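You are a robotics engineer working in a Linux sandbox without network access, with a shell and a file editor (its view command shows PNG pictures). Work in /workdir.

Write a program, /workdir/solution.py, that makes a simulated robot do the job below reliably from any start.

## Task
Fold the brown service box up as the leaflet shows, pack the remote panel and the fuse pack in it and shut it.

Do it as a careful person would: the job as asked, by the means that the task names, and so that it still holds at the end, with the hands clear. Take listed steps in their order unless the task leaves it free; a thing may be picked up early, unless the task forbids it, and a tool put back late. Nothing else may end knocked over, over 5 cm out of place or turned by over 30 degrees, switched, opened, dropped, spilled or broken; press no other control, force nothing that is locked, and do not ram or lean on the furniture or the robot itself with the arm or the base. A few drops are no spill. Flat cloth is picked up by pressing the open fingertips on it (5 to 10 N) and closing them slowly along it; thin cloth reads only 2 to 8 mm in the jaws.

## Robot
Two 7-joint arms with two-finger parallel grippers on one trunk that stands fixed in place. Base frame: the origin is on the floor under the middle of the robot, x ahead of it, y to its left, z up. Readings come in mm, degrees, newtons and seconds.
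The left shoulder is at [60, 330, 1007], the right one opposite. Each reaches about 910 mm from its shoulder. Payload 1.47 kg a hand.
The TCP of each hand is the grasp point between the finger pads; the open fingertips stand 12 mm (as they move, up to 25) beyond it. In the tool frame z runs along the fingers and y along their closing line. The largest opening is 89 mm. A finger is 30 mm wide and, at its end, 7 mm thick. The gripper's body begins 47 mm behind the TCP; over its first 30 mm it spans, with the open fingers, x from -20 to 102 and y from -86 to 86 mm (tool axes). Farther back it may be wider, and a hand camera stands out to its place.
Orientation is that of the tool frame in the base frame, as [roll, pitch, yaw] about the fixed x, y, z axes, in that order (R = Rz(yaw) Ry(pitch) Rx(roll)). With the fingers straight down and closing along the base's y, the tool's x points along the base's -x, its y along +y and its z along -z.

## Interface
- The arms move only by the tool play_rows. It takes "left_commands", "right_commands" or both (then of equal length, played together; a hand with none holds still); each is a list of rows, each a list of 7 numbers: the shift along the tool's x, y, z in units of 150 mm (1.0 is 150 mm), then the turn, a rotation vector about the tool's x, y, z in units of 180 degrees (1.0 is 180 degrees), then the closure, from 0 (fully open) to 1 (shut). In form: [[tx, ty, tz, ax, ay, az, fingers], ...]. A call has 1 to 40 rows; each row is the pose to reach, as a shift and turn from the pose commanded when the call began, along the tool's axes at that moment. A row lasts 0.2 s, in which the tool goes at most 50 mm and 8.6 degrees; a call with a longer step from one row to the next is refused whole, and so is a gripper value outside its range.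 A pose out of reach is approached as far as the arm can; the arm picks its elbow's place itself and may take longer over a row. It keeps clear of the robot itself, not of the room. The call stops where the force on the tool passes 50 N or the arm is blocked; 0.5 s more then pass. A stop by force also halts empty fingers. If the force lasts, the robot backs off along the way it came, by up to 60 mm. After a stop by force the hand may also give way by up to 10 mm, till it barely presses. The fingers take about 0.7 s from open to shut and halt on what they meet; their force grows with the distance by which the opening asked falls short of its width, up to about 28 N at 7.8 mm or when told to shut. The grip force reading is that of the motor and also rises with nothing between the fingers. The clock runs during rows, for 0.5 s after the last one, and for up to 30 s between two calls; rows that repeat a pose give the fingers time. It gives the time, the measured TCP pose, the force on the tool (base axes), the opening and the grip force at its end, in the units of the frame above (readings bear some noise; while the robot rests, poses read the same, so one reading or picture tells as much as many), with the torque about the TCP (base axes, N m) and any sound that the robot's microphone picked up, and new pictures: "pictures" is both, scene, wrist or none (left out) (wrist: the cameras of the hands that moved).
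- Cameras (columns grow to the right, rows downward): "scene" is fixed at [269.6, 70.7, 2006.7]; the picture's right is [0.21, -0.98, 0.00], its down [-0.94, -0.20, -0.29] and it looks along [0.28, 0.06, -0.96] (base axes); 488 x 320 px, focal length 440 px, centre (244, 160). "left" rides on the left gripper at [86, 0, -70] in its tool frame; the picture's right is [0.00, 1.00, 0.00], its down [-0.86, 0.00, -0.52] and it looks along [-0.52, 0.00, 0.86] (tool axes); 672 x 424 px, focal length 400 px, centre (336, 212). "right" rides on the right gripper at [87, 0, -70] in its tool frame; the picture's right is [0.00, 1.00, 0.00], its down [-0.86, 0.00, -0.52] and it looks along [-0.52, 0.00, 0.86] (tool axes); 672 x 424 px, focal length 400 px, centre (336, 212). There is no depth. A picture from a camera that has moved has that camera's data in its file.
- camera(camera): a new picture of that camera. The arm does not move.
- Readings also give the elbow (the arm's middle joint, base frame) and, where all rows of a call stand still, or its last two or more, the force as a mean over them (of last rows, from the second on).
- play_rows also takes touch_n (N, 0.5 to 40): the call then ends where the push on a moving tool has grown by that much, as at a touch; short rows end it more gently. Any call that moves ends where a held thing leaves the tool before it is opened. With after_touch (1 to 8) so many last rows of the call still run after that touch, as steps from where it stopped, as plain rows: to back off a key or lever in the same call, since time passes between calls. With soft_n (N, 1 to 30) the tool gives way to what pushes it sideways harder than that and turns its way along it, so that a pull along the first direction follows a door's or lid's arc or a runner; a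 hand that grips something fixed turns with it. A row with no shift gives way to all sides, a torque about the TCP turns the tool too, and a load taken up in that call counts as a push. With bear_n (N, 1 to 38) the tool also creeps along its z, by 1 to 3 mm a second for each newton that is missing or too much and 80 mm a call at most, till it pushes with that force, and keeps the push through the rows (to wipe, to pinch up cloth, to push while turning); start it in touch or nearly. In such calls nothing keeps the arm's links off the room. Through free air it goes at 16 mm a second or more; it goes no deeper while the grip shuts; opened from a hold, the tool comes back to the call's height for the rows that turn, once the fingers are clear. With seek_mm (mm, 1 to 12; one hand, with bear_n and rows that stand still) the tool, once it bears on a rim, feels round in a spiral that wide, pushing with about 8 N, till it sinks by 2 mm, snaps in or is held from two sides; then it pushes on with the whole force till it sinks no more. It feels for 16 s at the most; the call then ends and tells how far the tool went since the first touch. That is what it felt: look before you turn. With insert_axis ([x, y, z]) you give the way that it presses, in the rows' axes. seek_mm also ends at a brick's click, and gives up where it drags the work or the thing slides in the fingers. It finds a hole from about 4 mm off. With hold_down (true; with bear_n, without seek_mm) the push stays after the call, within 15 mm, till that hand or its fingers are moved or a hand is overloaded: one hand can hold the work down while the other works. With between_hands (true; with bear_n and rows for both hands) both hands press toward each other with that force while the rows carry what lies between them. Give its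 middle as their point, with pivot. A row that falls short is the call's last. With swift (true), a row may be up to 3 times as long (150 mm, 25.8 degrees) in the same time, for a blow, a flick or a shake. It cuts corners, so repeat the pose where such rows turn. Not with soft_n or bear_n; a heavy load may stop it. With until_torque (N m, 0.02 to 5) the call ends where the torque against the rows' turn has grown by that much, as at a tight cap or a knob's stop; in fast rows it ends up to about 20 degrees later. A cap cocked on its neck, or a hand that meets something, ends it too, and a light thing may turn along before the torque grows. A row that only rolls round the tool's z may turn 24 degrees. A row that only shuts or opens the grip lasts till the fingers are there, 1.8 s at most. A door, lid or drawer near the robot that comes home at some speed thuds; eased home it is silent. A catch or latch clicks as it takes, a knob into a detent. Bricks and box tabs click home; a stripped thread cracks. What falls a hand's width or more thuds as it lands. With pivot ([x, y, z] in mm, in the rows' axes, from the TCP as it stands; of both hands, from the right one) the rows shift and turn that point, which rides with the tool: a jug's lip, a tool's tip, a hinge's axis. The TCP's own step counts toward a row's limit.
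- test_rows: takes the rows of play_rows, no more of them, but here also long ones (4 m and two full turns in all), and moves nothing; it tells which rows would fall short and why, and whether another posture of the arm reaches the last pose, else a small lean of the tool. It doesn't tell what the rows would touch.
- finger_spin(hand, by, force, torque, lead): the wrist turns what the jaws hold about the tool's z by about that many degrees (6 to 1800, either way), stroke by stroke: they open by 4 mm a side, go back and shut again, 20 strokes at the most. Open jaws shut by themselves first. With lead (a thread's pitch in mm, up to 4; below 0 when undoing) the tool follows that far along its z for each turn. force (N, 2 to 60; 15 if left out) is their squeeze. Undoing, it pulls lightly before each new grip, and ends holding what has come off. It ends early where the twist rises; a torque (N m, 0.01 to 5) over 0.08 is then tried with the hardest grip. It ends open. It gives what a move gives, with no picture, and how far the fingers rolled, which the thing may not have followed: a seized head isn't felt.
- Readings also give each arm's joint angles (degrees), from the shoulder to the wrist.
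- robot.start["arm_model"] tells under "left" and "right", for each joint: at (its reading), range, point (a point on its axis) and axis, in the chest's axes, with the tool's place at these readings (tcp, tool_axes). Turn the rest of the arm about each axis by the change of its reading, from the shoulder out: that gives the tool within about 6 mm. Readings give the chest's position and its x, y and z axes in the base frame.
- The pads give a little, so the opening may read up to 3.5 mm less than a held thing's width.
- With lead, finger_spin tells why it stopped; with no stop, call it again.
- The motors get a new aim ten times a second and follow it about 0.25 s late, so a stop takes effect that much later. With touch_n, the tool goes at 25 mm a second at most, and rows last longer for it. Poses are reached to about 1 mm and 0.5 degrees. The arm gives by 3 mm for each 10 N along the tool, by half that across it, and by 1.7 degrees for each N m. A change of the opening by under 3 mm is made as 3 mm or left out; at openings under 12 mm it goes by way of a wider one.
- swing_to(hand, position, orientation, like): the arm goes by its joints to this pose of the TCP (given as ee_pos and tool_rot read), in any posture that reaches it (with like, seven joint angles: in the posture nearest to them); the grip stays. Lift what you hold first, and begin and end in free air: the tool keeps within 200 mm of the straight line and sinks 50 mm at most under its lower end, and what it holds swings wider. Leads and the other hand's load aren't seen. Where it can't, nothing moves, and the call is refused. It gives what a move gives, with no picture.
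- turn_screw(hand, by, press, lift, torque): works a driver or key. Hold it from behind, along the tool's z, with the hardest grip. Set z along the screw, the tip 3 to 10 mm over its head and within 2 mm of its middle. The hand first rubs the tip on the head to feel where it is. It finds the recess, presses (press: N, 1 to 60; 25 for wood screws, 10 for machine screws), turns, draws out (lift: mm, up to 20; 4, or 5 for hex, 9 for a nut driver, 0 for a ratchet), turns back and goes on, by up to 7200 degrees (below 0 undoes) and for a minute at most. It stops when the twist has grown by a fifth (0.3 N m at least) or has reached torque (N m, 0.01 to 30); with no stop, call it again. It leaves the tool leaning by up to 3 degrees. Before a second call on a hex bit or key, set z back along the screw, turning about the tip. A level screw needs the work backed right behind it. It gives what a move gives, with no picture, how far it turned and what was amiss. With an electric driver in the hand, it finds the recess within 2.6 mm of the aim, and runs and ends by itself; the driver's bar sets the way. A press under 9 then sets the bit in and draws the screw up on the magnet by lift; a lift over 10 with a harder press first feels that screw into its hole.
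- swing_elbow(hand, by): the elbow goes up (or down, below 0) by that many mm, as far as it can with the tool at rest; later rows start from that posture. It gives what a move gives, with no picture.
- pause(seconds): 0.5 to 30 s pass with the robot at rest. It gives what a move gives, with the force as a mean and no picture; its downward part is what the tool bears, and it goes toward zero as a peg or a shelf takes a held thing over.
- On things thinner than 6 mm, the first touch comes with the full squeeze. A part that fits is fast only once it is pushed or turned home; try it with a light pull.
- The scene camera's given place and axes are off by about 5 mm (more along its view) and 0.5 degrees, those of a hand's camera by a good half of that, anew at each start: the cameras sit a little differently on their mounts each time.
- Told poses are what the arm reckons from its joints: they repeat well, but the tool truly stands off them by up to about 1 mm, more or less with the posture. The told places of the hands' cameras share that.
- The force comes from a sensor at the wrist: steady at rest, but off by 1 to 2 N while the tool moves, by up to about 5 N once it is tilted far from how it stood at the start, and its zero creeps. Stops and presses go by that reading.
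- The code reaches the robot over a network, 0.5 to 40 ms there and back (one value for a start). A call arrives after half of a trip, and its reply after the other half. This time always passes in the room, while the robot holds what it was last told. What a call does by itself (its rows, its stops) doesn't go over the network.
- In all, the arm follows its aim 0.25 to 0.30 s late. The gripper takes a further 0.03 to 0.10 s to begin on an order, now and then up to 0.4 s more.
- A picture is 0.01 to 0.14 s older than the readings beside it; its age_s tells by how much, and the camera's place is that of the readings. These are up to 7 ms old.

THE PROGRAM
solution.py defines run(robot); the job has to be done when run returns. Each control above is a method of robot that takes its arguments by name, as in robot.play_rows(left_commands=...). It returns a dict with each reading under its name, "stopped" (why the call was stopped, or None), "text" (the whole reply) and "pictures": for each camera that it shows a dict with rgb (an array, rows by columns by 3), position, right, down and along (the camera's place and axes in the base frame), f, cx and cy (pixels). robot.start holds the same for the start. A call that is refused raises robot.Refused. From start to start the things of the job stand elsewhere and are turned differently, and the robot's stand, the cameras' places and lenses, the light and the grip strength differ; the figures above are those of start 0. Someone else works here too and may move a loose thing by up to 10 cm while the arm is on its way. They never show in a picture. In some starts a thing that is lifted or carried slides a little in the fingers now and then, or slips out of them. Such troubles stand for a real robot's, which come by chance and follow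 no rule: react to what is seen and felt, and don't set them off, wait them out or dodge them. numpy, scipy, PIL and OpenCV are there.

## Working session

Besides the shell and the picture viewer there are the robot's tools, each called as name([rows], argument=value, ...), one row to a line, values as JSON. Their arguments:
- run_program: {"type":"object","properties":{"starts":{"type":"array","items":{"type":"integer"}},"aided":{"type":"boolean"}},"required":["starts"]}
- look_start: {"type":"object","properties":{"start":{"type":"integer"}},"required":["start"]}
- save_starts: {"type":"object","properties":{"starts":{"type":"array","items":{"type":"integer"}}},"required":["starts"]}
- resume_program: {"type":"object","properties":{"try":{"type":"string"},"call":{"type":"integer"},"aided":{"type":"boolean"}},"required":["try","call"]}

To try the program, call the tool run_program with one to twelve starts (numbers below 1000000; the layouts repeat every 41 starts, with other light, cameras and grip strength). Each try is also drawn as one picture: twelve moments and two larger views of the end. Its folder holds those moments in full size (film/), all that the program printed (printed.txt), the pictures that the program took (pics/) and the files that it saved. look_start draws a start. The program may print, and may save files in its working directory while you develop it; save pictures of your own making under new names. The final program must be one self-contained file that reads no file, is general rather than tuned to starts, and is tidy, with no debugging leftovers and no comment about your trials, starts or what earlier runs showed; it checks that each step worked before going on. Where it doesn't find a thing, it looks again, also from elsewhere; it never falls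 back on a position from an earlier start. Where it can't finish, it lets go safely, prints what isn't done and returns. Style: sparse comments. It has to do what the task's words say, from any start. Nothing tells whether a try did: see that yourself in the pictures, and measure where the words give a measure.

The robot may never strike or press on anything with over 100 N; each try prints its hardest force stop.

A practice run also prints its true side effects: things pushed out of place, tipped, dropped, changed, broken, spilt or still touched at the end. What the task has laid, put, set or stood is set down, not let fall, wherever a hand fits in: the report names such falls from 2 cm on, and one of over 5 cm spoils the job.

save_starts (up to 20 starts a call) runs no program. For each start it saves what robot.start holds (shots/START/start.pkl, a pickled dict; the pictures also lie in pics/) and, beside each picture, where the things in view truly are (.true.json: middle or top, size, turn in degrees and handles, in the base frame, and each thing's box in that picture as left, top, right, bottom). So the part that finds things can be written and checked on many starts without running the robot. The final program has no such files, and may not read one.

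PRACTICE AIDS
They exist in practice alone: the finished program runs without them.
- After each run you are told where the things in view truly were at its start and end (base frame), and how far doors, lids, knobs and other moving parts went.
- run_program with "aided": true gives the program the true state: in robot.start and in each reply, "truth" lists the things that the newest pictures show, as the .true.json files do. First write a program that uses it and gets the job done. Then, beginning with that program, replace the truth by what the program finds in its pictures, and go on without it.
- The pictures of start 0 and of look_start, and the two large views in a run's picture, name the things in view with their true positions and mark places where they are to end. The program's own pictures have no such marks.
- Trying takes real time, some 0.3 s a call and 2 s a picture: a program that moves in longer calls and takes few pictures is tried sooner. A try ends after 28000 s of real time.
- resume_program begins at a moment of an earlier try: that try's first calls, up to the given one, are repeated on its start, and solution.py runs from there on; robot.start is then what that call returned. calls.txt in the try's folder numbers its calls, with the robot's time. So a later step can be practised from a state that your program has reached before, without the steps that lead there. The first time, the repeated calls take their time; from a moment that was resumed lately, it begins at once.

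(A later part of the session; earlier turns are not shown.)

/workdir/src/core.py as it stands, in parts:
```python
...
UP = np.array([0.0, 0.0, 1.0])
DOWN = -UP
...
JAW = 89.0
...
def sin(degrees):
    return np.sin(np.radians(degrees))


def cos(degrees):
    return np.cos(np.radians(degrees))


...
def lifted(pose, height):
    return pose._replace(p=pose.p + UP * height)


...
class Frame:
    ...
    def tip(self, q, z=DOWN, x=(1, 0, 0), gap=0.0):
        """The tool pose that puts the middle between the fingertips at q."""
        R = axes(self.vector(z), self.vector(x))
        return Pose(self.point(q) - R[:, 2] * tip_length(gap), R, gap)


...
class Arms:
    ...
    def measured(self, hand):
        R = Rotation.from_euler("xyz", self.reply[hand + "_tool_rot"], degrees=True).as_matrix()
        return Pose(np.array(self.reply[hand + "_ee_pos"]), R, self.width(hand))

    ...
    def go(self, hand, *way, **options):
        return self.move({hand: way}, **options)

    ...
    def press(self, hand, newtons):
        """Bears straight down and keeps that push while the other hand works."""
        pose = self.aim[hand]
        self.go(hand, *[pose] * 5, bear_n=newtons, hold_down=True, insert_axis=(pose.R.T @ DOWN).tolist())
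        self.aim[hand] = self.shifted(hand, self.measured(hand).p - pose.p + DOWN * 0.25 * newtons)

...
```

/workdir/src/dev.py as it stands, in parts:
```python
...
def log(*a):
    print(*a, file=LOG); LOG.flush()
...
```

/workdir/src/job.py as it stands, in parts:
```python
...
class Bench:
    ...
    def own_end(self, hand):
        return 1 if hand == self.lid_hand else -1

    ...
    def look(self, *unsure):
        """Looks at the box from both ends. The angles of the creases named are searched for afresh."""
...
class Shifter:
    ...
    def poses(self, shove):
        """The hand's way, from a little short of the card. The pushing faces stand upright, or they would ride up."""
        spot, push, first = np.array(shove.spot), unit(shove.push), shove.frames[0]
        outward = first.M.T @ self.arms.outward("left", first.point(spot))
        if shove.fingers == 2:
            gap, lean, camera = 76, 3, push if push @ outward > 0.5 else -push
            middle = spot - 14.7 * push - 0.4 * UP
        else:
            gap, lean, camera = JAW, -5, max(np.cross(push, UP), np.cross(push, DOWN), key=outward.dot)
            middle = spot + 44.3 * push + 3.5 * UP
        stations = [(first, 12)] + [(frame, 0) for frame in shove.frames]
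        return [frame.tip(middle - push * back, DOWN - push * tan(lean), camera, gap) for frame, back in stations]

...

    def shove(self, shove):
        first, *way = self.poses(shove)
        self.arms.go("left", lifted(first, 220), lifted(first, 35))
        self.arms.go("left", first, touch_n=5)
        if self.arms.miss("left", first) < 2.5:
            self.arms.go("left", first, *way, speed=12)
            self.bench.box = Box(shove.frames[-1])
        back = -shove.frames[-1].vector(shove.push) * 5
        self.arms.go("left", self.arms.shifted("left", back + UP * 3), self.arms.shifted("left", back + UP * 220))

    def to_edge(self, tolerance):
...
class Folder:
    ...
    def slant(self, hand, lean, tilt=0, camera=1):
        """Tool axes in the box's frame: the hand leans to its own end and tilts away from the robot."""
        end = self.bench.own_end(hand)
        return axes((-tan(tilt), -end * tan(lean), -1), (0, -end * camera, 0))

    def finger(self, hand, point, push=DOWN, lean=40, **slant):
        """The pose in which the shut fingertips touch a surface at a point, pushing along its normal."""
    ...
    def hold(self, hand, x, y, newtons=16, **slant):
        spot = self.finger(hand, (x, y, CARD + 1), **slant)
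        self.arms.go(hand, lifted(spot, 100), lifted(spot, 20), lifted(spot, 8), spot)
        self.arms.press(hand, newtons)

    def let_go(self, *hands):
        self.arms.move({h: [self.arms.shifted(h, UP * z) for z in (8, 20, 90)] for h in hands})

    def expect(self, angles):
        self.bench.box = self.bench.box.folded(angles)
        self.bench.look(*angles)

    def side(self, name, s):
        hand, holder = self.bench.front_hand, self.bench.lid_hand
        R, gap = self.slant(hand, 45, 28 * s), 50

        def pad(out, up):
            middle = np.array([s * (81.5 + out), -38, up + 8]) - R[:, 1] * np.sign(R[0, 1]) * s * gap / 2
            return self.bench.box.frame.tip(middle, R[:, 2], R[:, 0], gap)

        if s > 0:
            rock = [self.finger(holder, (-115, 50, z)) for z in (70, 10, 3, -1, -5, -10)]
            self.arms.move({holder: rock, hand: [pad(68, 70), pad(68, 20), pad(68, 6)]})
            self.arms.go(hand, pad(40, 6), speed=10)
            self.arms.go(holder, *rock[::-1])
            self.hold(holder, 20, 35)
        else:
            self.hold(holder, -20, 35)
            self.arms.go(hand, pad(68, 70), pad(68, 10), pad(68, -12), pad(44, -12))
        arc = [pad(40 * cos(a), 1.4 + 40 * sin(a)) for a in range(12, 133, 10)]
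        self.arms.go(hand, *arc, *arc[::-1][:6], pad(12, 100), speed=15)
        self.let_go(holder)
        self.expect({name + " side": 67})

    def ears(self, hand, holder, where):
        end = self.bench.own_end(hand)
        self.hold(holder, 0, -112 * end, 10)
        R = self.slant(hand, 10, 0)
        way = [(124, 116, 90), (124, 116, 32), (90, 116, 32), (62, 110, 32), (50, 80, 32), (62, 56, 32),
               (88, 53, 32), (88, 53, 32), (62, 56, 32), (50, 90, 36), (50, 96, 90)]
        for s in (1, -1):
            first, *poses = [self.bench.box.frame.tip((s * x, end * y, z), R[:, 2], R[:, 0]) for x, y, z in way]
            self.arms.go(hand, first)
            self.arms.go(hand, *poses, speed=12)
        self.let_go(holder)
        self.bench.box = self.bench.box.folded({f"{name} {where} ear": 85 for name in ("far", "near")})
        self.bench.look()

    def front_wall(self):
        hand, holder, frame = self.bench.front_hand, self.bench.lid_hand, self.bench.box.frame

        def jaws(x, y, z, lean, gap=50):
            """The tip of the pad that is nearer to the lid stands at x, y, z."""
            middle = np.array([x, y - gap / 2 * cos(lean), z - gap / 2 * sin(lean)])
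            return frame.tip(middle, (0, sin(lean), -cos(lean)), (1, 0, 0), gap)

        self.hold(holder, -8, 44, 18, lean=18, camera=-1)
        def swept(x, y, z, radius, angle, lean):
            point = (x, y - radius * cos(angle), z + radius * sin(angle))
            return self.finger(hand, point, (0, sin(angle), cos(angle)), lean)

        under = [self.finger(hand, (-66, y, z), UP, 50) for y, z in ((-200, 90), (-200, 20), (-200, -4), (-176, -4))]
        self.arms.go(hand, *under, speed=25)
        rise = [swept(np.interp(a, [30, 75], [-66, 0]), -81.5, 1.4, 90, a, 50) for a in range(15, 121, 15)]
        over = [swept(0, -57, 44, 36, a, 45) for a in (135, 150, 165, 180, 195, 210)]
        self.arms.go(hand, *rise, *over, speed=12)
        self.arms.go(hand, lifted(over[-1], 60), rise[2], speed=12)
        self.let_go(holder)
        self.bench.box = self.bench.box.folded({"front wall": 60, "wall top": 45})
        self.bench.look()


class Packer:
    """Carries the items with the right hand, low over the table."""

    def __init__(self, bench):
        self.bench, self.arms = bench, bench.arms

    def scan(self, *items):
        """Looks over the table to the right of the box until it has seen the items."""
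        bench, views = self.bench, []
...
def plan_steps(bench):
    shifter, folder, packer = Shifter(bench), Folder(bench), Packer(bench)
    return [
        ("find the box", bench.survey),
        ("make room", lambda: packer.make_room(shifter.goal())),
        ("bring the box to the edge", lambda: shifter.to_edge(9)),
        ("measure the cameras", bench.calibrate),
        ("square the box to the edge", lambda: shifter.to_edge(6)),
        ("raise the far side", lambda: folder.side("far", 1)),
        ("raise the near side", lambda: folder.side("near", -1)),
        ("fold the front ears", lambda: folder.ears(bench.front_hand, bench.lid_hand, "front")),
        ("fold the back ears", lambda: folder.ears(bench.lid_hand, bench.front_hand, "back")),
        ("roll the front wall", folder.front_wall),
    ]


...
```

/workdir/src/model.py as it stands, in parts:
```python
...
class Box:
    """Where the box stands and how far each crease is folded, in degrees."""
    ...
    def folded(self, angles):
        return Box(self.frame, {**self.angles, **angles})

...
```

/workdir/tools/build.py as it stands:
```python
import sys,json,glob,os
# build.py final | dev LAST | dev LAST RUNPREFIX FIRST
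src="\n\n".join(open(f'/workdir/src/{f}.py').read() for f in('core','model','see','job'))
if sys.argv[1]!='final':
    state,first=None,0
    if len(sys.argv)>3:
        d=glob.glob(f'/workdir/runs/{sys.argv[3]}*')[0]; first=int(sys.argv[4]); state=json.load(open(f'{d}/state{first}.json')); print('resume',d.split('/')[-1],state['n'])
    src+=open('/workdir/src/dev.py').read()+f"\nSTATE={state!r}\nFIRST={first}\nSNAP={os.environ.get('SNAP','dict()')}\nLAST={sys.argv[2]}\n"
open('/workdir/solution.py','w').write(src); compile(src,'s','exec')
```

resume_program(try="019_start22", call=122, aided=true)

```text
start 22: the program ran to its end; ended at 312 s after 26 calls; force stops 0; side effects: none; picture: runs/021_start22/film.png
truly, at the start (base frame, mm): brown service box middle [565.0, 222.0, 741.0], turned 12.0 degrees; remote panel middle [534.0, -176.0, 751.0], turned -175.0 degrees; brown service box inside top [565.0, 223.0, 743.0], turned 12.0 degrees; fuse pack middle [735.0, -196.0, 752.0], turned 164.0 degrees; brown service box left side middle [461.0, 199.0, 741.0], turned to -0.0 degrees (shut 90.0, open 0.0); brown service box left back ear middle [439.0, 302.0, 741.0], turned to 0.0 degrees (shut 90.0, open 0.0); brown service box left front ear middle [485.0, 94.0, 741.0], turned to -0.0 degrees (shut 90.0, open 0.0); brown service box back wall middle [542.0, 325.0, 741.0], turned to -0.0 degrees (shut 90.0, open 0.0); brown service box front wall middle [588.0, 118.0, 741.0], turned to -0.0 degrees (shut 90.0, open 0.0); brown service box left lid wing middle [426.0, 406.0, 741.0], turned to 0.0 degrees (shut 90.0, open 0.0); brown service box wall top middle [594.0, 91.0, 741.0], turned to -0.0 degrees (shut 90.0, open 0.0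); brown service box inner wall middle [600.0, 64.0, 741.0], turned to 0.0 degrees (shut 90.0, open 0.0); brown service box lid middle [520.0, 424.0, 741.0], turned to 0.0 degrees (shut 90.0, open 0.0); brown service box right side middle [669.0, 245.0, 741.0], turned to -0.0 degrees (shut 90.0, open 0.0); brown service box right back ear middle [646.0, 348.0, 741.0], turned to 0.0 degrees (shut 90.0, open 0.0); brown service box right front ear middle [692.0, 140.0, 741.0], turned to -0.0 degrees (shut 90.0, open 0.0)
truly, at the end (base frame, mm): brown service box middle [478.0, 20.0, 742.0], turned 5.0 degrees; remote panel middle [559.0, -388.0, 751.0], turned 83.0 degrees; brown service box inside top [478.0, 22.0, 743.0], turned 5.0 degrees; fuse pack middle [716.0, -370.0, 752.0], turned 86.0 degrees; brown service box inner wall middle [492.0, -116.0, 797.0], turned to -1.5 degrees (shut 90.0, open 0.0); brown service box wall top middle [490.0, -102.0, 773.0], turned to 25.8 degrees (shut 90.0, open 0.0); brown service box left front ear middle [411.0, -65.0, 779.0], turned to 89.3 degrees (shut 90.0, open 0.0); brown service box right front ear middle [562.0, -51.0, 779.0], turned to 88.5 degrees (shut 90.0, open 0.0); brown service box front wall middle [488.0, -81.0, 756.0], turned to 35.5 degrees (shut 90.0, open 0.0); brown service box lid flap middle [450.0, 323.0, 742.0], turned to -0.0 degrees (shut 90.0, open 0.0); brown service box lid middle [459.0, 227.0, 742.0], turned to 0.0 degrees (shut 90.0, open 0.0); brown service box left lid wing middle [363.0, 221.0, 742.0], turned to 0.0 degrees (shut 90.0, open 0.0); brown service box right lid wing middle [554.0, 239.0, 742.0], turned to 0.0 degrees (shut 90.0, open 0.0); brown service box left side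 middle [381.0, 11.0, 760.0], turned to 49.1 degrees (shut 90.0, open 0.0); brown service box right side middle [576.0, 30.0, 760.0], turned to 47.6 degrees (shut 90.0, open 0.0); brown service box left back ear middle [394.0, 94.0, 778.0], turned to 82.9 degrees (shut 90.0, open 0.0)
truly, parts that move: brown service box left side turns from 90 (shut) to 0 (open) degrees: -0 at the start, -0 to 50.7 on the way, 49.1 at the end; brown service box left back ear turns from 90 (shut) to 0 (open) degrees: 0 at the start, 0 to 82.9 on the way, 82.9 at the end; brown service box left front ear turns from 90 (shut) to 0 (open) degrees: -0 at the start, -0 to 162 on the way, 89.3 at the end; brown service box back wall turns from 90 (shut) to 0 (open) degrees: -0 at the start, -0.1 to -0 on the way, 0 at the end; brown service box front wall turns from 90 (shut) to 0 (open) degrees: -0 at the start, -0 to 123.2 on the way, 35.5 at the end; brown service box left lid wing turns from 90 (shut) to 0 (open) degrees: 0 at the start, 0 to 0 on the way, 0 at the end; brown service box wall top turns from 90 (shut) to 0 (open) degrees: -0 at the start, -0 to 73.4 on the way, 25.8 at the end; brown service box inner wall turns from 90 (shut) to 0 (open) degrees: 0 at the start, -1.9 to 12.6 on the way, -1.5 at the end
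```

```bash
cd /workdir && cut -c1-200 $(tools/last)/log.txt
```

```text
== 9 roll the front wall (call 122)
123 hold l(-8 29 8) g0 Nfe=83 Ffe=79 Ns=50 Fs=49 Nbe=83 Fbe=80 
124 hold l(-7 29 5) g0 F(-6 4 18) 
125 front_wall r(-66 -202 8) g0 q(16 22 -20 137 70 63 -156) 
127 front_wall r(-67 -177 -16) g0 q(16 26 -17 137 75 60 -159) fw=3 
129 front_wall r(-67 -167 35) g0 iw=7 wt=8 fw=25 
131 front_wall r(-22 -135 69) g0 fw=56 
133 front_wall r(-0 -90 81) g0 Nfe=88 Ffe=88 iw=5 wt=6 fw=86 
135 front_wall r(0 -45 71) g0 F(-1 -3 2) Nfe=134 Ffe=132 iw=8 wt=11 fw=111 
137 front_wall r(1 -17 73) g0 F(0 -4 2) Nfe=158 Ffe=155 iw=12 wt=18 fw=121 
139 front_wall r(1 -10 56) g0 F(0 -1 4) wt=45 Ns=46 Fs=45 
141 front_wall r(1 -12 40) g0 F(1 2 5) Nfe=162 Ffe=162 wt=73 fw=123 
143 front_wall r(-45 -153 54) g0 Nfe=89 Ffe=88 iw=-2 wt=21 fw=16 Ns=49 Fs=48 
145 let_go l(-8 31 87) g0 
  LOOK 147 True q=0.78 at 478.5 20.4 5.5 err 0.5 0.4 0.5 fw=82/36 wt=45/26 Fs=48/48 Ffe=75/88 Fbe=78/80 Ns=47/49 Nfe=75/89 Nbe=81/83
== 10 END (call 148)
```

```bash
cd /workdir
python3 - <<'E'
s=open('src/job.py').read()
s=s.replace("for a in range(12, 133, 10)]\n        self.arms.go(hand, *arc, *arc[::-1][:6], pad(12, 100), speed=15)",
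"for a in range(14, 135, 10)]\n        self.arms.go(hand, *arc, arc[-1], speed=15)\n        self.arms.go(hand, *arc[::-1][:6], pad(12, 100), speed=15)")
a=s.index("    def ears(self"); b=s.index("class Packer")
s=s[:a]+'''    def ears(self, hand, holder, where):
        """The inner finger sweeps the ear round, then the jaws nip it against the side, which so stays up."""
        end, frame, R = self.bench.own_end(hand), self.bench.box.frame, self.slant(hand, 10)
        self.hold(holder, 0, -112 * end, 10)
        sweep = [(128, 116, 100, 60), (128, 116, 32, 60), (96, 116, 32, 60), (66, 110, 32, 60), (54, 80, 32, 60),
                 (56, 52, 32, 50), (62, 50, 32, 26), (66, 50, 32, 19), (66, 50, 32, 19)]
        leave = [(54, 60, 32, 56), (54, 84, 36, 60), (54, 90, 100, 60)]
        for s in (1, -1):
            for way, speed in ((sweep[:2], 35), (sweep[2:], 10), (leave, 15)):
                self.arms.go(hand, *[frame.tip((s * (x + gap / 2), end * y, z), R[:, 2], R[:, 0], gap)
                                     for x, y, z, gap in way], speed=speed)
        self.let_go(holder)
        self.bench.box = self.bench.box.folded({f"{name} {where} ear": 82 for name in ("far", "near")})
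        self.bench.look()

    def raise_front(self):
        hand, holder = self.bench.front_hand, self.bench.lid_hand
        self.hold(holder, -8, 44, 18, lean=18, camera=-1)
        under = [self.finger(hand, (-66, y, z), UP, 50) for y, z in ((-200, 90), (-200, 20), (-200, -4), (-176, -4))]
        arc = [self.finger(hand, (np.interp(a, [30, 75], [-66, -20]), -81.5 - 90 * cos(a), 90 * sin(a)),
                           (0, sin(a), cos(a)), 50) for a in range(15, 91, 15)]
        self.arms.go(hand, *under, speed=25)
        self.arms.go(hand, *arc, arc[-1], speed=15)
        self.arms.go(hand, *arc[:1:-1], under[0], speed=25)
        self.let_go(holder)
        self.expect({"front wall": 45})

    def roll_front(self):
        hand, holder, frame = self.bench.front_hand, self.bench.lid_hand, self.bench.box.frame

        def jaws(y, z, lean, gap=50):
            """The tip of the pad that is nearer to the lid stands at y, z."""
            middle = np.array([0, y - gap / 2 * cos(lean), z - gap / 2 * sin(lean)])
            return frame.tip(middle, (0, sin(lean), -cos(lean)), (1, 0, 0), gap)

        on_ears = frame.tip((0, 83, 47), DOWN, (0, 1, 0), JAW)
        self.arms.go(holder, lifted(on_ears, 80), lifted(on_ears, 20))
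        self.arms.go(holder, on_ears, speed=5)
        self.arms.press(holder, 12)
        rise = [jaws(-81.5 - 88 * cos(a) - 7 * sin(a), 88 * sin(a), 25) for a in range(40, 91, 10)]
        roll = [jaws(*place) for place in ((-72, 86, 20), (-56, 76, 14), (-48, 62, 10), (-47, 46, 6))]
        self.arms.go(hand, jaws(-200, 130, 25), jaws(-185, 60, 25))
        self.arms.go(hand, *rise, *roll, jaws(-50, 36, 3, 42), jaws(-54, 28, 0, 34), speed=10)
        self.arms.go(hand, jaws(-62, 24, 0, 30), jaws(-64, 20, 0, 22), jaws(-68, 16, 0, 20), speed=5)
        self.arms.go(hand, *[jaws(-78.2, 16, 0, 0)] * 4)
        self.arms.go(hand, *[jaws(-63, 16, 0, 30)] * 3, jaws(-63, 120, 0, 30), speed=20)
        self.let_go(holder)
        self.bench.box = self.bench.box.folded({"front wall": 90, "wall top": 90, "inner wall": 90,
                                                "far side": 88, "near side": 88})
        self.bench.look()


'''+s[b:]
s=s.replace('''        ("roll the front wall", folder.front_wall),
''','''        ("raise the front wall", folder.raise_front),
        ("roll the front wall over the ears", folder.roll_front),
''')
a=s.index("    def shove(self"); b=s.index("        back = -shove.frames")
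s=s[:a]+'''    def shove(self, shove):
        first, *way = self.poses(shove)
        self.arms.go("left", lifted(first, 220), lifted(first, 32))
        touched = self.arms.go("left", lifted(first, 5), lifted(first, 2), first, lifted(first, -2), touch_n=4)
        height = (self.arms.measured("left").p - first.p)[2]
        if height < 1.8:
            rubbing = height - 1 if touched else -1.5
            self.arms.go("left", *[lifted(pose, rubbing) for pose in (first, *way)], speed=12)
            self.bench.box = Box(shove.frames[-1])
'''+s[b:]
s=s.replace("middle = spot - 14.7 * push - 0.4 * UP","middle = spot - 14.7 * push + 0.6 * UP").replace("spot + 44.3 * push + 3.5 * UP","spot + 44.3 * push + 4.4 * UP")
open('src/job.py','w').write(s)
E
python3 tools/dry.py | cut -c1-220; SNAP='dict(roll_front=(2,""))' python3 tools/build.py dev 10 019 5
```

```text
490 105 calls 205 s  step:reach/hands/table 0:553/375/412 1:651/341/-6 2:728/417/-2 3:648/259/269 4:542/417/352 5:713/29/3 6:529/29/4 7:667/54/4 8:657/54/4 9:529/110/4 10:561/34/16
325 105 calls 202 s  step:reach/hands/table 0:553/375/359 1:501/318/-6 2:584/417/-2 3:596/277/268 4:498/419/339 5:536/29/3 6:401/29/4 7:479/54/4 8:568/54/4 9:477/110/4 10:512/34/16
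resume 019_start22 82
```

resume_program(try="019_start22", call=82, aided=true)

```text
start 22: the program ran to its end; ended at 361 s after 78 calls; force stops 0; side effects: none; picture: runs/022_start22/film.png
truly, at the start (base frame, mm): brown service box middle [565.0, 222.0, 741.0], turned 12.0 degrees; remote panel middle [534.0, -176.0, 751.0], turned -175.0 degrees; brown service box inside top [565.0, 223.0, 743.0], turned 12.0 degrees; fuse pack middle [735.0, -196.0, 752.0], turned 164.0 degrees; brown service box left side middle [461.0, 199.0, 741.0], turned to -0.0 degrees (shut 90.0, open 0.0); brown service box left back ear middle [439.0, 302.0, 741.0], turned to 0.0 degrees (shut 90.0, open 0.0); brown service box left front ear middle [485.0, 94.0, 741.0], turned to -0.0 degrees (shut 90.0, open 0.0); brown service box back wall middle [542.0, 325.0, 741.0], turned to -0.0 degrees (shut 90.0, open 0.0); brown service box front wall middle [588.0, 118.0, 741.0], turned to -0.0 degrees (shut 90.0, open 0.0); brown service box left lid wing middle [426.0, 406.0, 741.0], turned to 0.0 degrees (shut 90.0, open 0.0); brown service box wall top middle [594.0, 91.0, 741.0], turned to -0.0 degrees (shut 90.0, open 0.0); brown service box inner wall middle [600.0, 64.0, 741.0], turned to 0.0 degrees (shut 90.0, open 0.0); brown service box lid middle [520.0, 424.0, 741.0], turned to 0.0 degrees (shut 90.0, open 0.0); brown service box right side middle [669.0, 245.0, 741.0], turned to -0.0 degrees (shut 90.0, open 0.0); brown service box right back ear middle [646.0, 348.0, 741.0], turned to 0.0 degrees (shut 90.0, open 0.0); brown service box right front ear middle [692.0, 140.0, 741.0], turned to -0.0 degrees (shut 90.0, open 0.0)
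truly, at the end (base frame, mm): brown service box middle [470.0, 51.0, 741.0], turned 4.0 degrees; remote panel middle [559.0, -388.0, 751.0], turned 83.0 degrees; brown service box inside top [470.0, 53.0, 743.0], turned 4.0 degrees; fuse pack middle [716.0, -370.0, 752.0], turned 86.0 degrees; brown service box inner wall middle [477.0, -69.0, 805.0], turned to 38.4 degrees (shut 90.0, open 0.0); brown service box wall top middle [477.0, -68.0, 779.0], turned to 8.5 degrees (shut 90.0, open 0.0); brown service box right front ear middle [539.0, -27.0, 775.0], turned to 82.6 degrees (shut 90.0, open 0.0); brown service box front wall middle [476.0, -48.0, 759.0], turned to 44.4 degrees (shut 90.0, open 0.0); brown service box lid flap middle [451.0, 354.0, 741.0], turned to -0.0 degrees (shut 90.0, open 0.0); brown service box lid middle [457.0, 258.0, 742.0], turned to -0.0 degrees (shut 90.0, open 0.0); brown service box left front ear middle [412.0, -33.0, 775.0], turned to 86.8 degrees (shut 90.0, open 0.0); brown service box right lid wing middle [552.0, 267.0, 742.0], turned to 0.0 degrees (shut 90.0, open 0.0); brown service box right back ear middle [530.0, 134.0, 774.0], turned to 87.4 degrees (shut 90.0, open 0.0); brown service box left lid wing middle [361.0, 255.0, 742.0], turned to 0.0 degrees (shut 90.0, open 0.0); brown service box back wall middle [463.0, 157.0, 742.0], turned to 0.0 degrees (shut 90.0, open 0.0); brown service box left back ear middle [400.0, 127.0, 774.0], turned to 86.6 degrees (shut 90.0, open 0.0)
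truly, parts that move: brown service box left side turns from 90 (shut) to 0 (open) degrees: -0 at the start, -5.3 to 134.6 on the way, 69.2 at the end; brown service box left back ear turns from 90 (shut) to 0 (open) degrees: 0 at the start, -0.8 to 160.4 on the way, 86.6 at the end; brown service box left front ear turns from 90 (shut) to 0 (open) degrees: -0 at the start, -0.8 to 161.9 on the way, 86.8 at the end; brown service box back wall turns from 90 (shut) to 0 (open) degrees: -0 at the start, -0.5 to -0 on the way, 0 at the end; brown service box front wall turns from 90 (shut) to 0 (open) degrees: -0 at the start, -0 to 86.2 on the way, 44.4 at the end; brown service box left lid wing turns from 90 (shut) to 0 (open) degrees: 0 at the start, 0 to 0 on the way, 0 at the end; brown service box wall top turns from 90 (shut) to 0 (open) degrees: -0 at the start, -0 to 19.9 on the way, 8.5 at the end; brown service box inner wall turns from 90 (shut) to 0 (open) degrees: 0 at the start, 0 to 69 on the way, 38.4 at the end
```

```bash
cd /workdir && cat > tools/lg <<'E'
#!/bin/bash
# lg [n-th newest]: short log
sed -E 's/ q\([^)]*\)//g' $(/workdir/tools/last $1)/log.txt | grep -vE "^[0-9]+ (views|straighten|rest|let_go|hold|shove|survey)( [lr]\([^)]*\) g[0-9]+( F\([^)]*\))?)+ *$" | cut -c1-190
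E
chmod +x tools/lg; tools/lg
```

```text
== 5 raise the far side (call 82)
83 side l(-111 39 -3) g0 F(0 1 3) r(128 -39 25) g49 Ns=-5 tilt=10 
84 side r(100 -39 24) g49 Ns=-3 tilt=12 
85 side l(-115 38 78) g0 tilt=9 
86 hold l(21 23 17) g0 F(-1 2 11) Fs=14 tilt=3 
87 hold l(21 23 13) g0 F(-2 2 16) Fs=22 tilt=0 
88 side r(35 -39 51) g50 F(4 1 1) Fs=132 
89 side r(69 -38 116) g49 Fs=68 
  LOOK 93 True q=0.99 at 468.2 20.0 2.8 err 0.2 -1.0 -0.2 Fs=68/68
== 6 raise the near side (call 94)
97 side r(-105 -38 6) g50 F(-4 -0 -0) 
98 side r(-32 -38 50) g50 F(-5 -0 2) Ns=135 
99 side r(-71 -38 120) g50 Ns=69 
  LOOK 103 True q=0.99 at 471.3 19.4 4.0 err -0.7 -1.6 0.0 Fs=66/68 Ns=67/69
== 7 fold the front ears (call 104)
107 ears r(157 -116 31) g60 
108 ears r(75 -49 32) g19 Ffe=160 Fs=87 
109 ears r(84 -90 100) g61 Ffe=83 Fs=65 
110 ears r(-159 -116 33) g61 
111 ears r(-76 -50 33) g18 Ns=86 Nfe=162 
112 ears r(-85 -90 100) g58 Ns=66 Nfe=87 
  LOOK 115 True q=0.95 at 472.5 18.9 4.2 err -0.5 -2.1 0.2 Fs=63/65 Ffe=80/83 Ns=63/66 Nfe=81/87
== 8 fold the back ears (call 116)
119 ears l(157 116 30) g60 
120 ears l(75 51 32) g18 Fs=84 Fbe=164 
121 ears l(84 90 100) g60 Fs=64 Fbe=88 
122 ears l(-158 117 32) g60 
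123 ears l(-76 51 32) g19 Ns=86 Nbe=160 
124 ears l(-84 91 100) g58 Ns=66 Nbe=87 
  LOOK 127 True q=0.96 at 472.9 20.0 4.5 err -0.1 -1.0 -0.5 Fs=63/64 Ffe=80/83 Fbe=84/88 Ns=64/66 Nfe=83/87 Nbe=82/87
== 9 raise the front wall (call 128)
131 raise_front r(-66 -178 -16) g0 fw=3 
132 raise_front r(-20 -90 80) g0 Ffe=88 fw=86 wt=6 iw=5 
133 raise_front r(-66 -201 79) g0 Ffe=83 fw=41 wt=1 iw=1 
  LOOK 136 True q=0.98 at 473.5 21.0 4.5 err -0.5 -0.0 -0.5 fw=40/41 Fs=63/64 Ffe=71/83 Fbe=87/88 Ns=64/66 Nfe=78/87 Nbe=85/87
== 10 roll the front wall over the ears (call 137)
138 roll_front l(1 83 67) g89 
139 roll_front l(2 83 50) g90 F(1 0 4) Ns=74 Fs=71 
140 roll_front l(2 83 40) g91 F(1 0 4) Ns=83 Fs=80 
141 roll_front r(0 -208 50) g50 Ns=92 Nbe=89 Ffe=87 Fs=91 Fbe=90 
142 roll_front r(0 -167 58) g51 F(0 -2 2) fw=46 
143 roll_front r(0 -140 74) g52 F(0 -2 2) fw=61 Nfe=89 
144 roll_front r(0 -111 80) g52 F(-0 -2 3) Ffe=89 fw=73 wt=5 iw=4 
145 roll_front r(0 -78 73) g54 F(0 -1 4) fw=86 wt=8 iw=7 
146 roll_front r(1 -70 49) g55 F(-3 -1 12) fw=82 wt=17 iw=16 
147 roll_front r(1 -72 38) g63 F(-4 -4 15) fw=75 iw=44 
148 roll_front r(1 -77 30) g67 F(-3 -4 13) fw=66 wt=20 iw=57 
149 roll_front r(1 -80 27) g68 F(-4 -6 14) fw=62 iw=64 
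150 roll_front r(1 -81 26) g68 F(-3 -6 14) 
151 roll_front r(1 -81 26) g68 F(-3 -6 14) 
152 roll_front r(1 -82 24) g69 F(-2 -6 12) fw=59 iw=69 
153 roll_front r(0 -83 64) g36 F(-2 -4 5) fw=76 wt=4 iw=19 stopped in row 4 (right hand): the held thing left the tool; the commanded pose is now the measured one
154 let_go l(-0 83 113) g89 Ns=69 Nbe=87 Ffe=83 Fs=68 fw=46 wt=13 Nfe=87 Fbe=87 iw=54 stopped in row 4 (right hand): the held thing left the tool; the commanded pose is now the measured one
  LOOK 156 False q=0.46 at 473.5 21.0 4.5 err 3.5 -30.0 0.5 fw=90/44 wt=90/8 iw=90/38 Fs=88/68 Ffe=71/83 Fbe=87/87 Ns=88/69 Nfe=78/87 Nbe=85/87
  LOOK 159 True q=0.65 at 470.1 50.9 3.6 err 0.1 -0.1 -0.4 fw=90/44 wt=90/8 iw=90/38 Fs=67/68 Ffe=46/83 Fbe=86/87 Ns=67/69 Nfe=43/87 Nbe=84/87
== 11 END (call 160)
```

```bash
cd /workdir && wc -l src/*.py && cat src/core.py
```

```text
## Context 2
Wrist->TCP 246 along tool + 76 lateral; upper arm 297, forearm 351. Natural hand pose: camera on top, leaning 35-50deg to own side (slim -x side down).
Wings/flap: raise back wall first (step 6), then press lid flat again on table and crease wings/flap there. Ears only need ~155-165 (set 75-88). Flap needs F finger as shoehorn.
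Leaflet corner can be 10-30mm from the blank (starts 2,3,9,17,40).
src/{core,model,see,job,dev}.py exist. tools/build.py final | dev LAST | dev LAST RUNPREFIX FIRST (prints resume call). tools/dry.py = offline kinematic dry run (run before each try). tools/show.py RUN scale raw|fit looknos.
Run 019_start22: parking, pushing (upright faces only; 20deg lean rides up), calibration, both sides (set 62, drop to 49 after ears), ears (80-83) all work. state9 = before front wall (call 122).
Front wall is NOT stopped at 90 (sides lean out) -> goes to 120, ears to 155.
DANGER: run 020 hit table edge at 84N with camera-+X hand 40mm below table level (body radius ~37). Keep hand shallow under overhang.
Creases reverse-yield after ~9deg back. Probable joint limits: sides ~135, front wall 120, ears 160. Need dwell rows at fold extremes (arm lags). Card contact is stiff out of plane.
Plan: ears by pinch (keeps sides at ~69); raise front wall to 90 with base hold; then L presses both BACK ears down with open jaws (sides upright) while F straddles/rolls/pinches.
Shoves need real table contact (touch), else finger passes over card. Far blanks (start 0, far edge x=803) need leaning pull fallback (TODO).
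  272 src/core.py
   90 src/dev.py
  425 src/job.py
   60 src/model.py
  281 src/see.py
 1128 total
"""Fold the service box as its leaflet shows, pack the remote panel and the fuse pack, shut it."""
from collections import namedtuple
from itertools import product

import cv2
import numpy as np
from scipy.ndimage import binary_fill_holes
from scipy.optimize import least_squares
from scipy.spatial.transform import Rotation

TABLE = 740.0
UP = np.array([0.0, 0.0, 1.0])
DOWN = -UP
HANDS = ("left", "right")
JAW = 89.0
CAMERA_AT = np.array([86.0, 0.0, -70.0])
CAMERA_TILT = 31.0
WRIST = 246.0
WRIST_REACH = 700.0

Pose = namedtuple("Pose", "p R gap")


class Failed(Exception):
    """A step did not work and could not be put right."""


def unit(v):
    v = np.asarray(v, float)
    return v / np.linalg.norm(v)


def sin(degrees):
    return np.sin(np.radians(degrees))


def cos(degrees):
    return np.cos(np.radians(degrees))


def tan(degrees):
    return np.tan(np.radians(degrees))


def wrap(degrees, period=360.0):
    return (degrees + period / 2) % period - period / 2


def heading(v):
    return float(np.degrees(np.arctan2(v[1], v[0])))


def level(degrees):
    return np.array([cos(degrees), sin(degrees), 0.0])


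def turn(rotvec):
    return Rotation.from_rotvec(rotvec).as_matrix()


def rotvec(R):
    return Rotation.from_matrix(R).as_rotvec()


def axes(z, x):
    """Tool axes with the fingers along z and the camera as nearly as possible towards x."""
    z = unit(z)
    x = unit(np.asarray(x, float) - z * np.dot(x, z))
    return np.column_stack([x, np.cross(z, x), z])


def tip_length(gap):
    return float(np.interp(gap, [0, 22, 44, 67, 89], [25.0, 25.0, 23.5, 19.5, 12.4]))


def lean_and_spin(R):
    axis = np.cross(DOWN, R[:, 2])
    size = np.linalg.norm(axis)
    lean = axis * np.arctan2(size, -R[2, 2]) / max(size, 1e-9)
    return lean, heading(turn(-lean) @ R[:, 0])


def between(a, b, t):
    """A pose on the way from a to b; the camera never swings through the robot's side, where the wrist ends."""
    (lean_a, spin_a), (lean_b, spin_b) = lean_and_spin(a.R), lean_and_spin(b.R)
    R = turn(lean_a + t * (lean_b - lean_a)) @ axes(DOWN, level(spin_a + t * (spin_b - spin_a)))
    return Pose(a.p + t * (b.p - a.p), R, a.gap + t * (b.gap - a.gap))


def lifted(pose, height):
    return pose._replace(p=pose.p + UP * height)


def looking(place, target, spin):
    """The tool pose whose camera looks from a place at a target, with the top of its picture at a heading."""
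    up, _, along = axes(np.subtract(target, place), level(spin)).T
    R = axes(sin(CAMERA_TILT) * up + cos(CAMERA_TILT) * along, up)
    return Pose(place - R @ CAMERA_AT, R, JAW)


class Frame:
    """A place on the table. With side -1 the y axis is mirrored."""

    def __init__(self, origin, yaw, side=1):
        self.origin = np.array([origin[0], origin[1], TABLE])
        self.yaw, self.side = yaw, side
        self.M = np.column_stack([level(yaw), side * level(yaw + 90), UP])

    def point(self, q):
        return self.origin + np.asarray(q, float) @ self.M.T

    def vector(self, v):
        return np.asarray(v, float) @ self.M.T

    def local(self, p):
        return (np.asarray(p, float) - self.origin) @ self.M

    def moved(self, shift, angle=0.0, about=(0, 0, 0)):
        """This frame, turned about one of its own points and then shifted in base axes."""
        turned = Frame((0, 0), self.yaw + angle, self.side)
        return Frame(self.point(about) + shift - turned.vector(about), turned.yaw, self.side)

    def tip(self, q, z=DOWN, x=(1, 0, 0), gap=0.0):
        """The tool pose that puts the middle between the fingertips at q."""
        R = axes(self.vector(z), self.vector(x))
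        return Pose(self.point(q) - R[:, 2] * tip_length(gap), R, gap)


class Chain:
    """An arm's joints, used to choose a posture with the elbow up and the wrist in mid range."""

    REST = np.radians([25, 5, 0, 110, 0, 70, 0])
    PULL = np.array([0.2, 0.3, 1.0, 0.2, 0.5, 0.2, 0.3])

    def __init__(self, model, chest):
        self.at = np.radians(model["at"])
        self.range = np.radians(model["range"])
        self.points = np.array(model["point"]) + chest
        self.axes = [unit(a) for a in model["axis"]]
        self.tcp = np.array(model["tcp"]) + chest
        self.tool = np.array(model["tool_axes"]).T
        self.shoulder = self.points[0]

    def forward(self, q):
        R, shift, joint_axes, joint_points = np.eye(3), np.zeros(3), [], []
        for axis, point, angle in zip(self.axes, self.points, q - self.at):
            joint_axes.append(R @ axis)
            joint_points.append(R @ point + shift)
            step = turn(axis * angle)
            shift = shift + R @ (point - step @ point)
            R = R @ step
        return R @ self.tcp + shift, R @ self.tool, np.array(joint_axes), np.array(joint_points)

    def posture(self, pose):
        q = self.REST.copy()
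        for i in range(80):
            p, R, joint_axes, joint_points = self.forward(q)
            error = np.r_[(pose.p - p) / 300, rotvec(pose.R @ R.T)]
            J = np.vstack([np.cross(joint_axes, p - joint_points).T / 300, joint_axes.T])
            inverse = J.T @ np.linalg.inv(J @ J.T + 1e-3 * np.eye(6))
            step = inverse @ error
            if i < 65:
                step += 0.5 * (np.eye(7) - inverse @ J) @ (self.PULL * (self.REST - q))
            step *= min(1.0, 0.3 / (np.abs(step).max() + 1e-9))
            q = np.clip(q + step, self.range[:, 0] + 0.05, self.range[:, 1] - 0.05)
        return np.degrees(q)


class Arms:
    """Moves the hands through poses in the base frame and keeps track of what was commanded."""

    def __init__(self, robot):
        self.robot = robot
        self.reply = robot.start
        chest = np.array(robot.start["chest position"])
        self.chain = {h: Chain(robot.start["arm_model"][h], chest) for h in HANDS}
        self.aim = {h: self.measured(h) for h in HANDS}

    def measured(self, hand):
        R = Rotation.from_euler("xyz", self.reply[hand + "_tool_rot"], degrees=True).as_matrix()
        return Pose(np.array(self.reply[hand + "_ee_pos"]), R, self.width(hand))

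    def width(self, hand):
        return float(np.clip(self.reply[hand + "_grip_width"], 0, JAW))

    def force(self, hand):
        return np.array(self.reply[hand + "_force"])

    def fingertip(self, hand):
        pose = self.measured(hand)
        return pose.p + pose.R[:, 2] * tip_length(pose.gap)

    def settle(self, hand):
        self.aim[hand] = self.measured(hand)._replace(gap=self.aim[hand].gap)

    def shifted(self, hand, by, gap=None):
        pose = self.aim[hand]
        return Pose(pose.p + by, pose.R, pose.gap if gap is None else gap)

    def steps(self, ways, speed):
        """Cuts the ways into rows; the hands reach their n-th poses together."""
        last = {h: self.aim[h] for h in ways}
        rows = {h: [] for h in ways}
        for i in range(max(map(len, ways.values()))):
            goal = {h: way[min(i, len(way) - 1)] for h, way in ways.items()}
            count = 1
            for h in ways:
                (lean_a, spin_a), (lean_b, spin_b) = lean_and_spin(last[h].R), lean_and_spin(goal[h].R)
                angle = np.degrees(np.linalg.norm(lean_b - lean_a)) + abs(spin_b - spin_a)
                count = max(count, np.linalg.norm(goal[h].p - last[h].p) / speed, angle / 8,
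                            abs(goal[h].gap - last[h].gap) / 24)
            count = int(np.ceil(count - 1e-6))
            for h in ways:
                rows[h] += [between(last[h], goal[h], k / count) for k in range(1, count + 1)]
            last = goal
        return rows

    def move(self, ways, speed=40.0, **options):
        """Tells of a stop by touch or by a lost load; any other stop fails."""
        rows = self.steps(ways, speed)
        for first in range(0, max(map(len, rows.values())), 40):
            commands = {}
            for h, poses in rows.items():
                p, R, _ = self.aim[h]
                commands[h + "_commands"] = [
                    [*map(float, R.T @ (q.p - p) / 150), *map(float, rotvec(R.T @ q.R) / np.pi),
                     float(np.clip(1 - q.gap / JAW, 0, 1))] for q in poses[first:first + 40]]
            self.reply = self.robot.play_rows(**commands, **options)
            for h, poses in rows.items():
                self.aim[h] = poses[first:first + 40][-1]
                off = np.linalg.norm(self.measured(h).p - self.aim[h].p)
                twist = np.degrees(np.linalg.norm(rotvec(self.measured(h).R.T @ self.aim[h].R)))
                free = np.linalg.norm(self.force(h)) < 4 or f"{h} hand out of reach" in self.reply["text"]
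                if self.reply["stopped"] or free and (off > 2 or twist > 2):
                    self.settle(h)
            if self.reply["stopped"] and not ("touch_n" in options or "left the tool" in self.reply["stopped"]):
                raise Failed(self.reply["stopped"])
            if self.reply["stopped"]:
                return self.reply["stopped"]
        return None

    def go(self, hand, *way, **options):
        return self.move({hand: way}, **options)

    def reaches(self, hand, pose):
        return np.linalg.norm(pose.p - WRIST * pose.R[:, 2] - self.chain[hand].shoulder) < WRIST_REACH

    def outward(self, hand, point):
        return level(heading(point - self.chain[hand].shoulder))

    def miss(self, hand, pose):
        return float(np.linalg.norm(self.measured(hand).p - pose.p))

    def swing(self, hand, pose):
        orientation = Rotation.from_matrix(pose.R).as_euler("xyz", degrees=True)
        self.reply = self.robot.swing_to(hand=hand, position=pose.p.tolist(), orientation=orientation.tolist(),
                                         like=self.chain[hand].posture(pose).tolist())
        self.settle(hand)

    def straighten(self, hand):
        """In free air, brings an arm whose joints have wandered back to its easy posture."""
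        if np.abs(self.chain[hand].posture(self.aim[hand]) - self.reply[hand + "_joint angles"]).max() > 40:
            self.swing(hand, self.aim[hand])

    def press(self, hand, newtons):
        """Bears straight down and keeps that push while the other hand works."""
        pose = self.aim[hand]
        self.go(hand, *[pose] * 5, bear_n=newtons, hold_down=True, insert_axis=(pose.R.T @ DOWN).tolist())
        self.aim[hand] = self.shifted(hand, self.measured(hand).p - pose.p + DOWN * 0.25 * newtons)

    def picture(self, camera):
        return self.robot.camera(camera=camera)["pictures"][camera]
```

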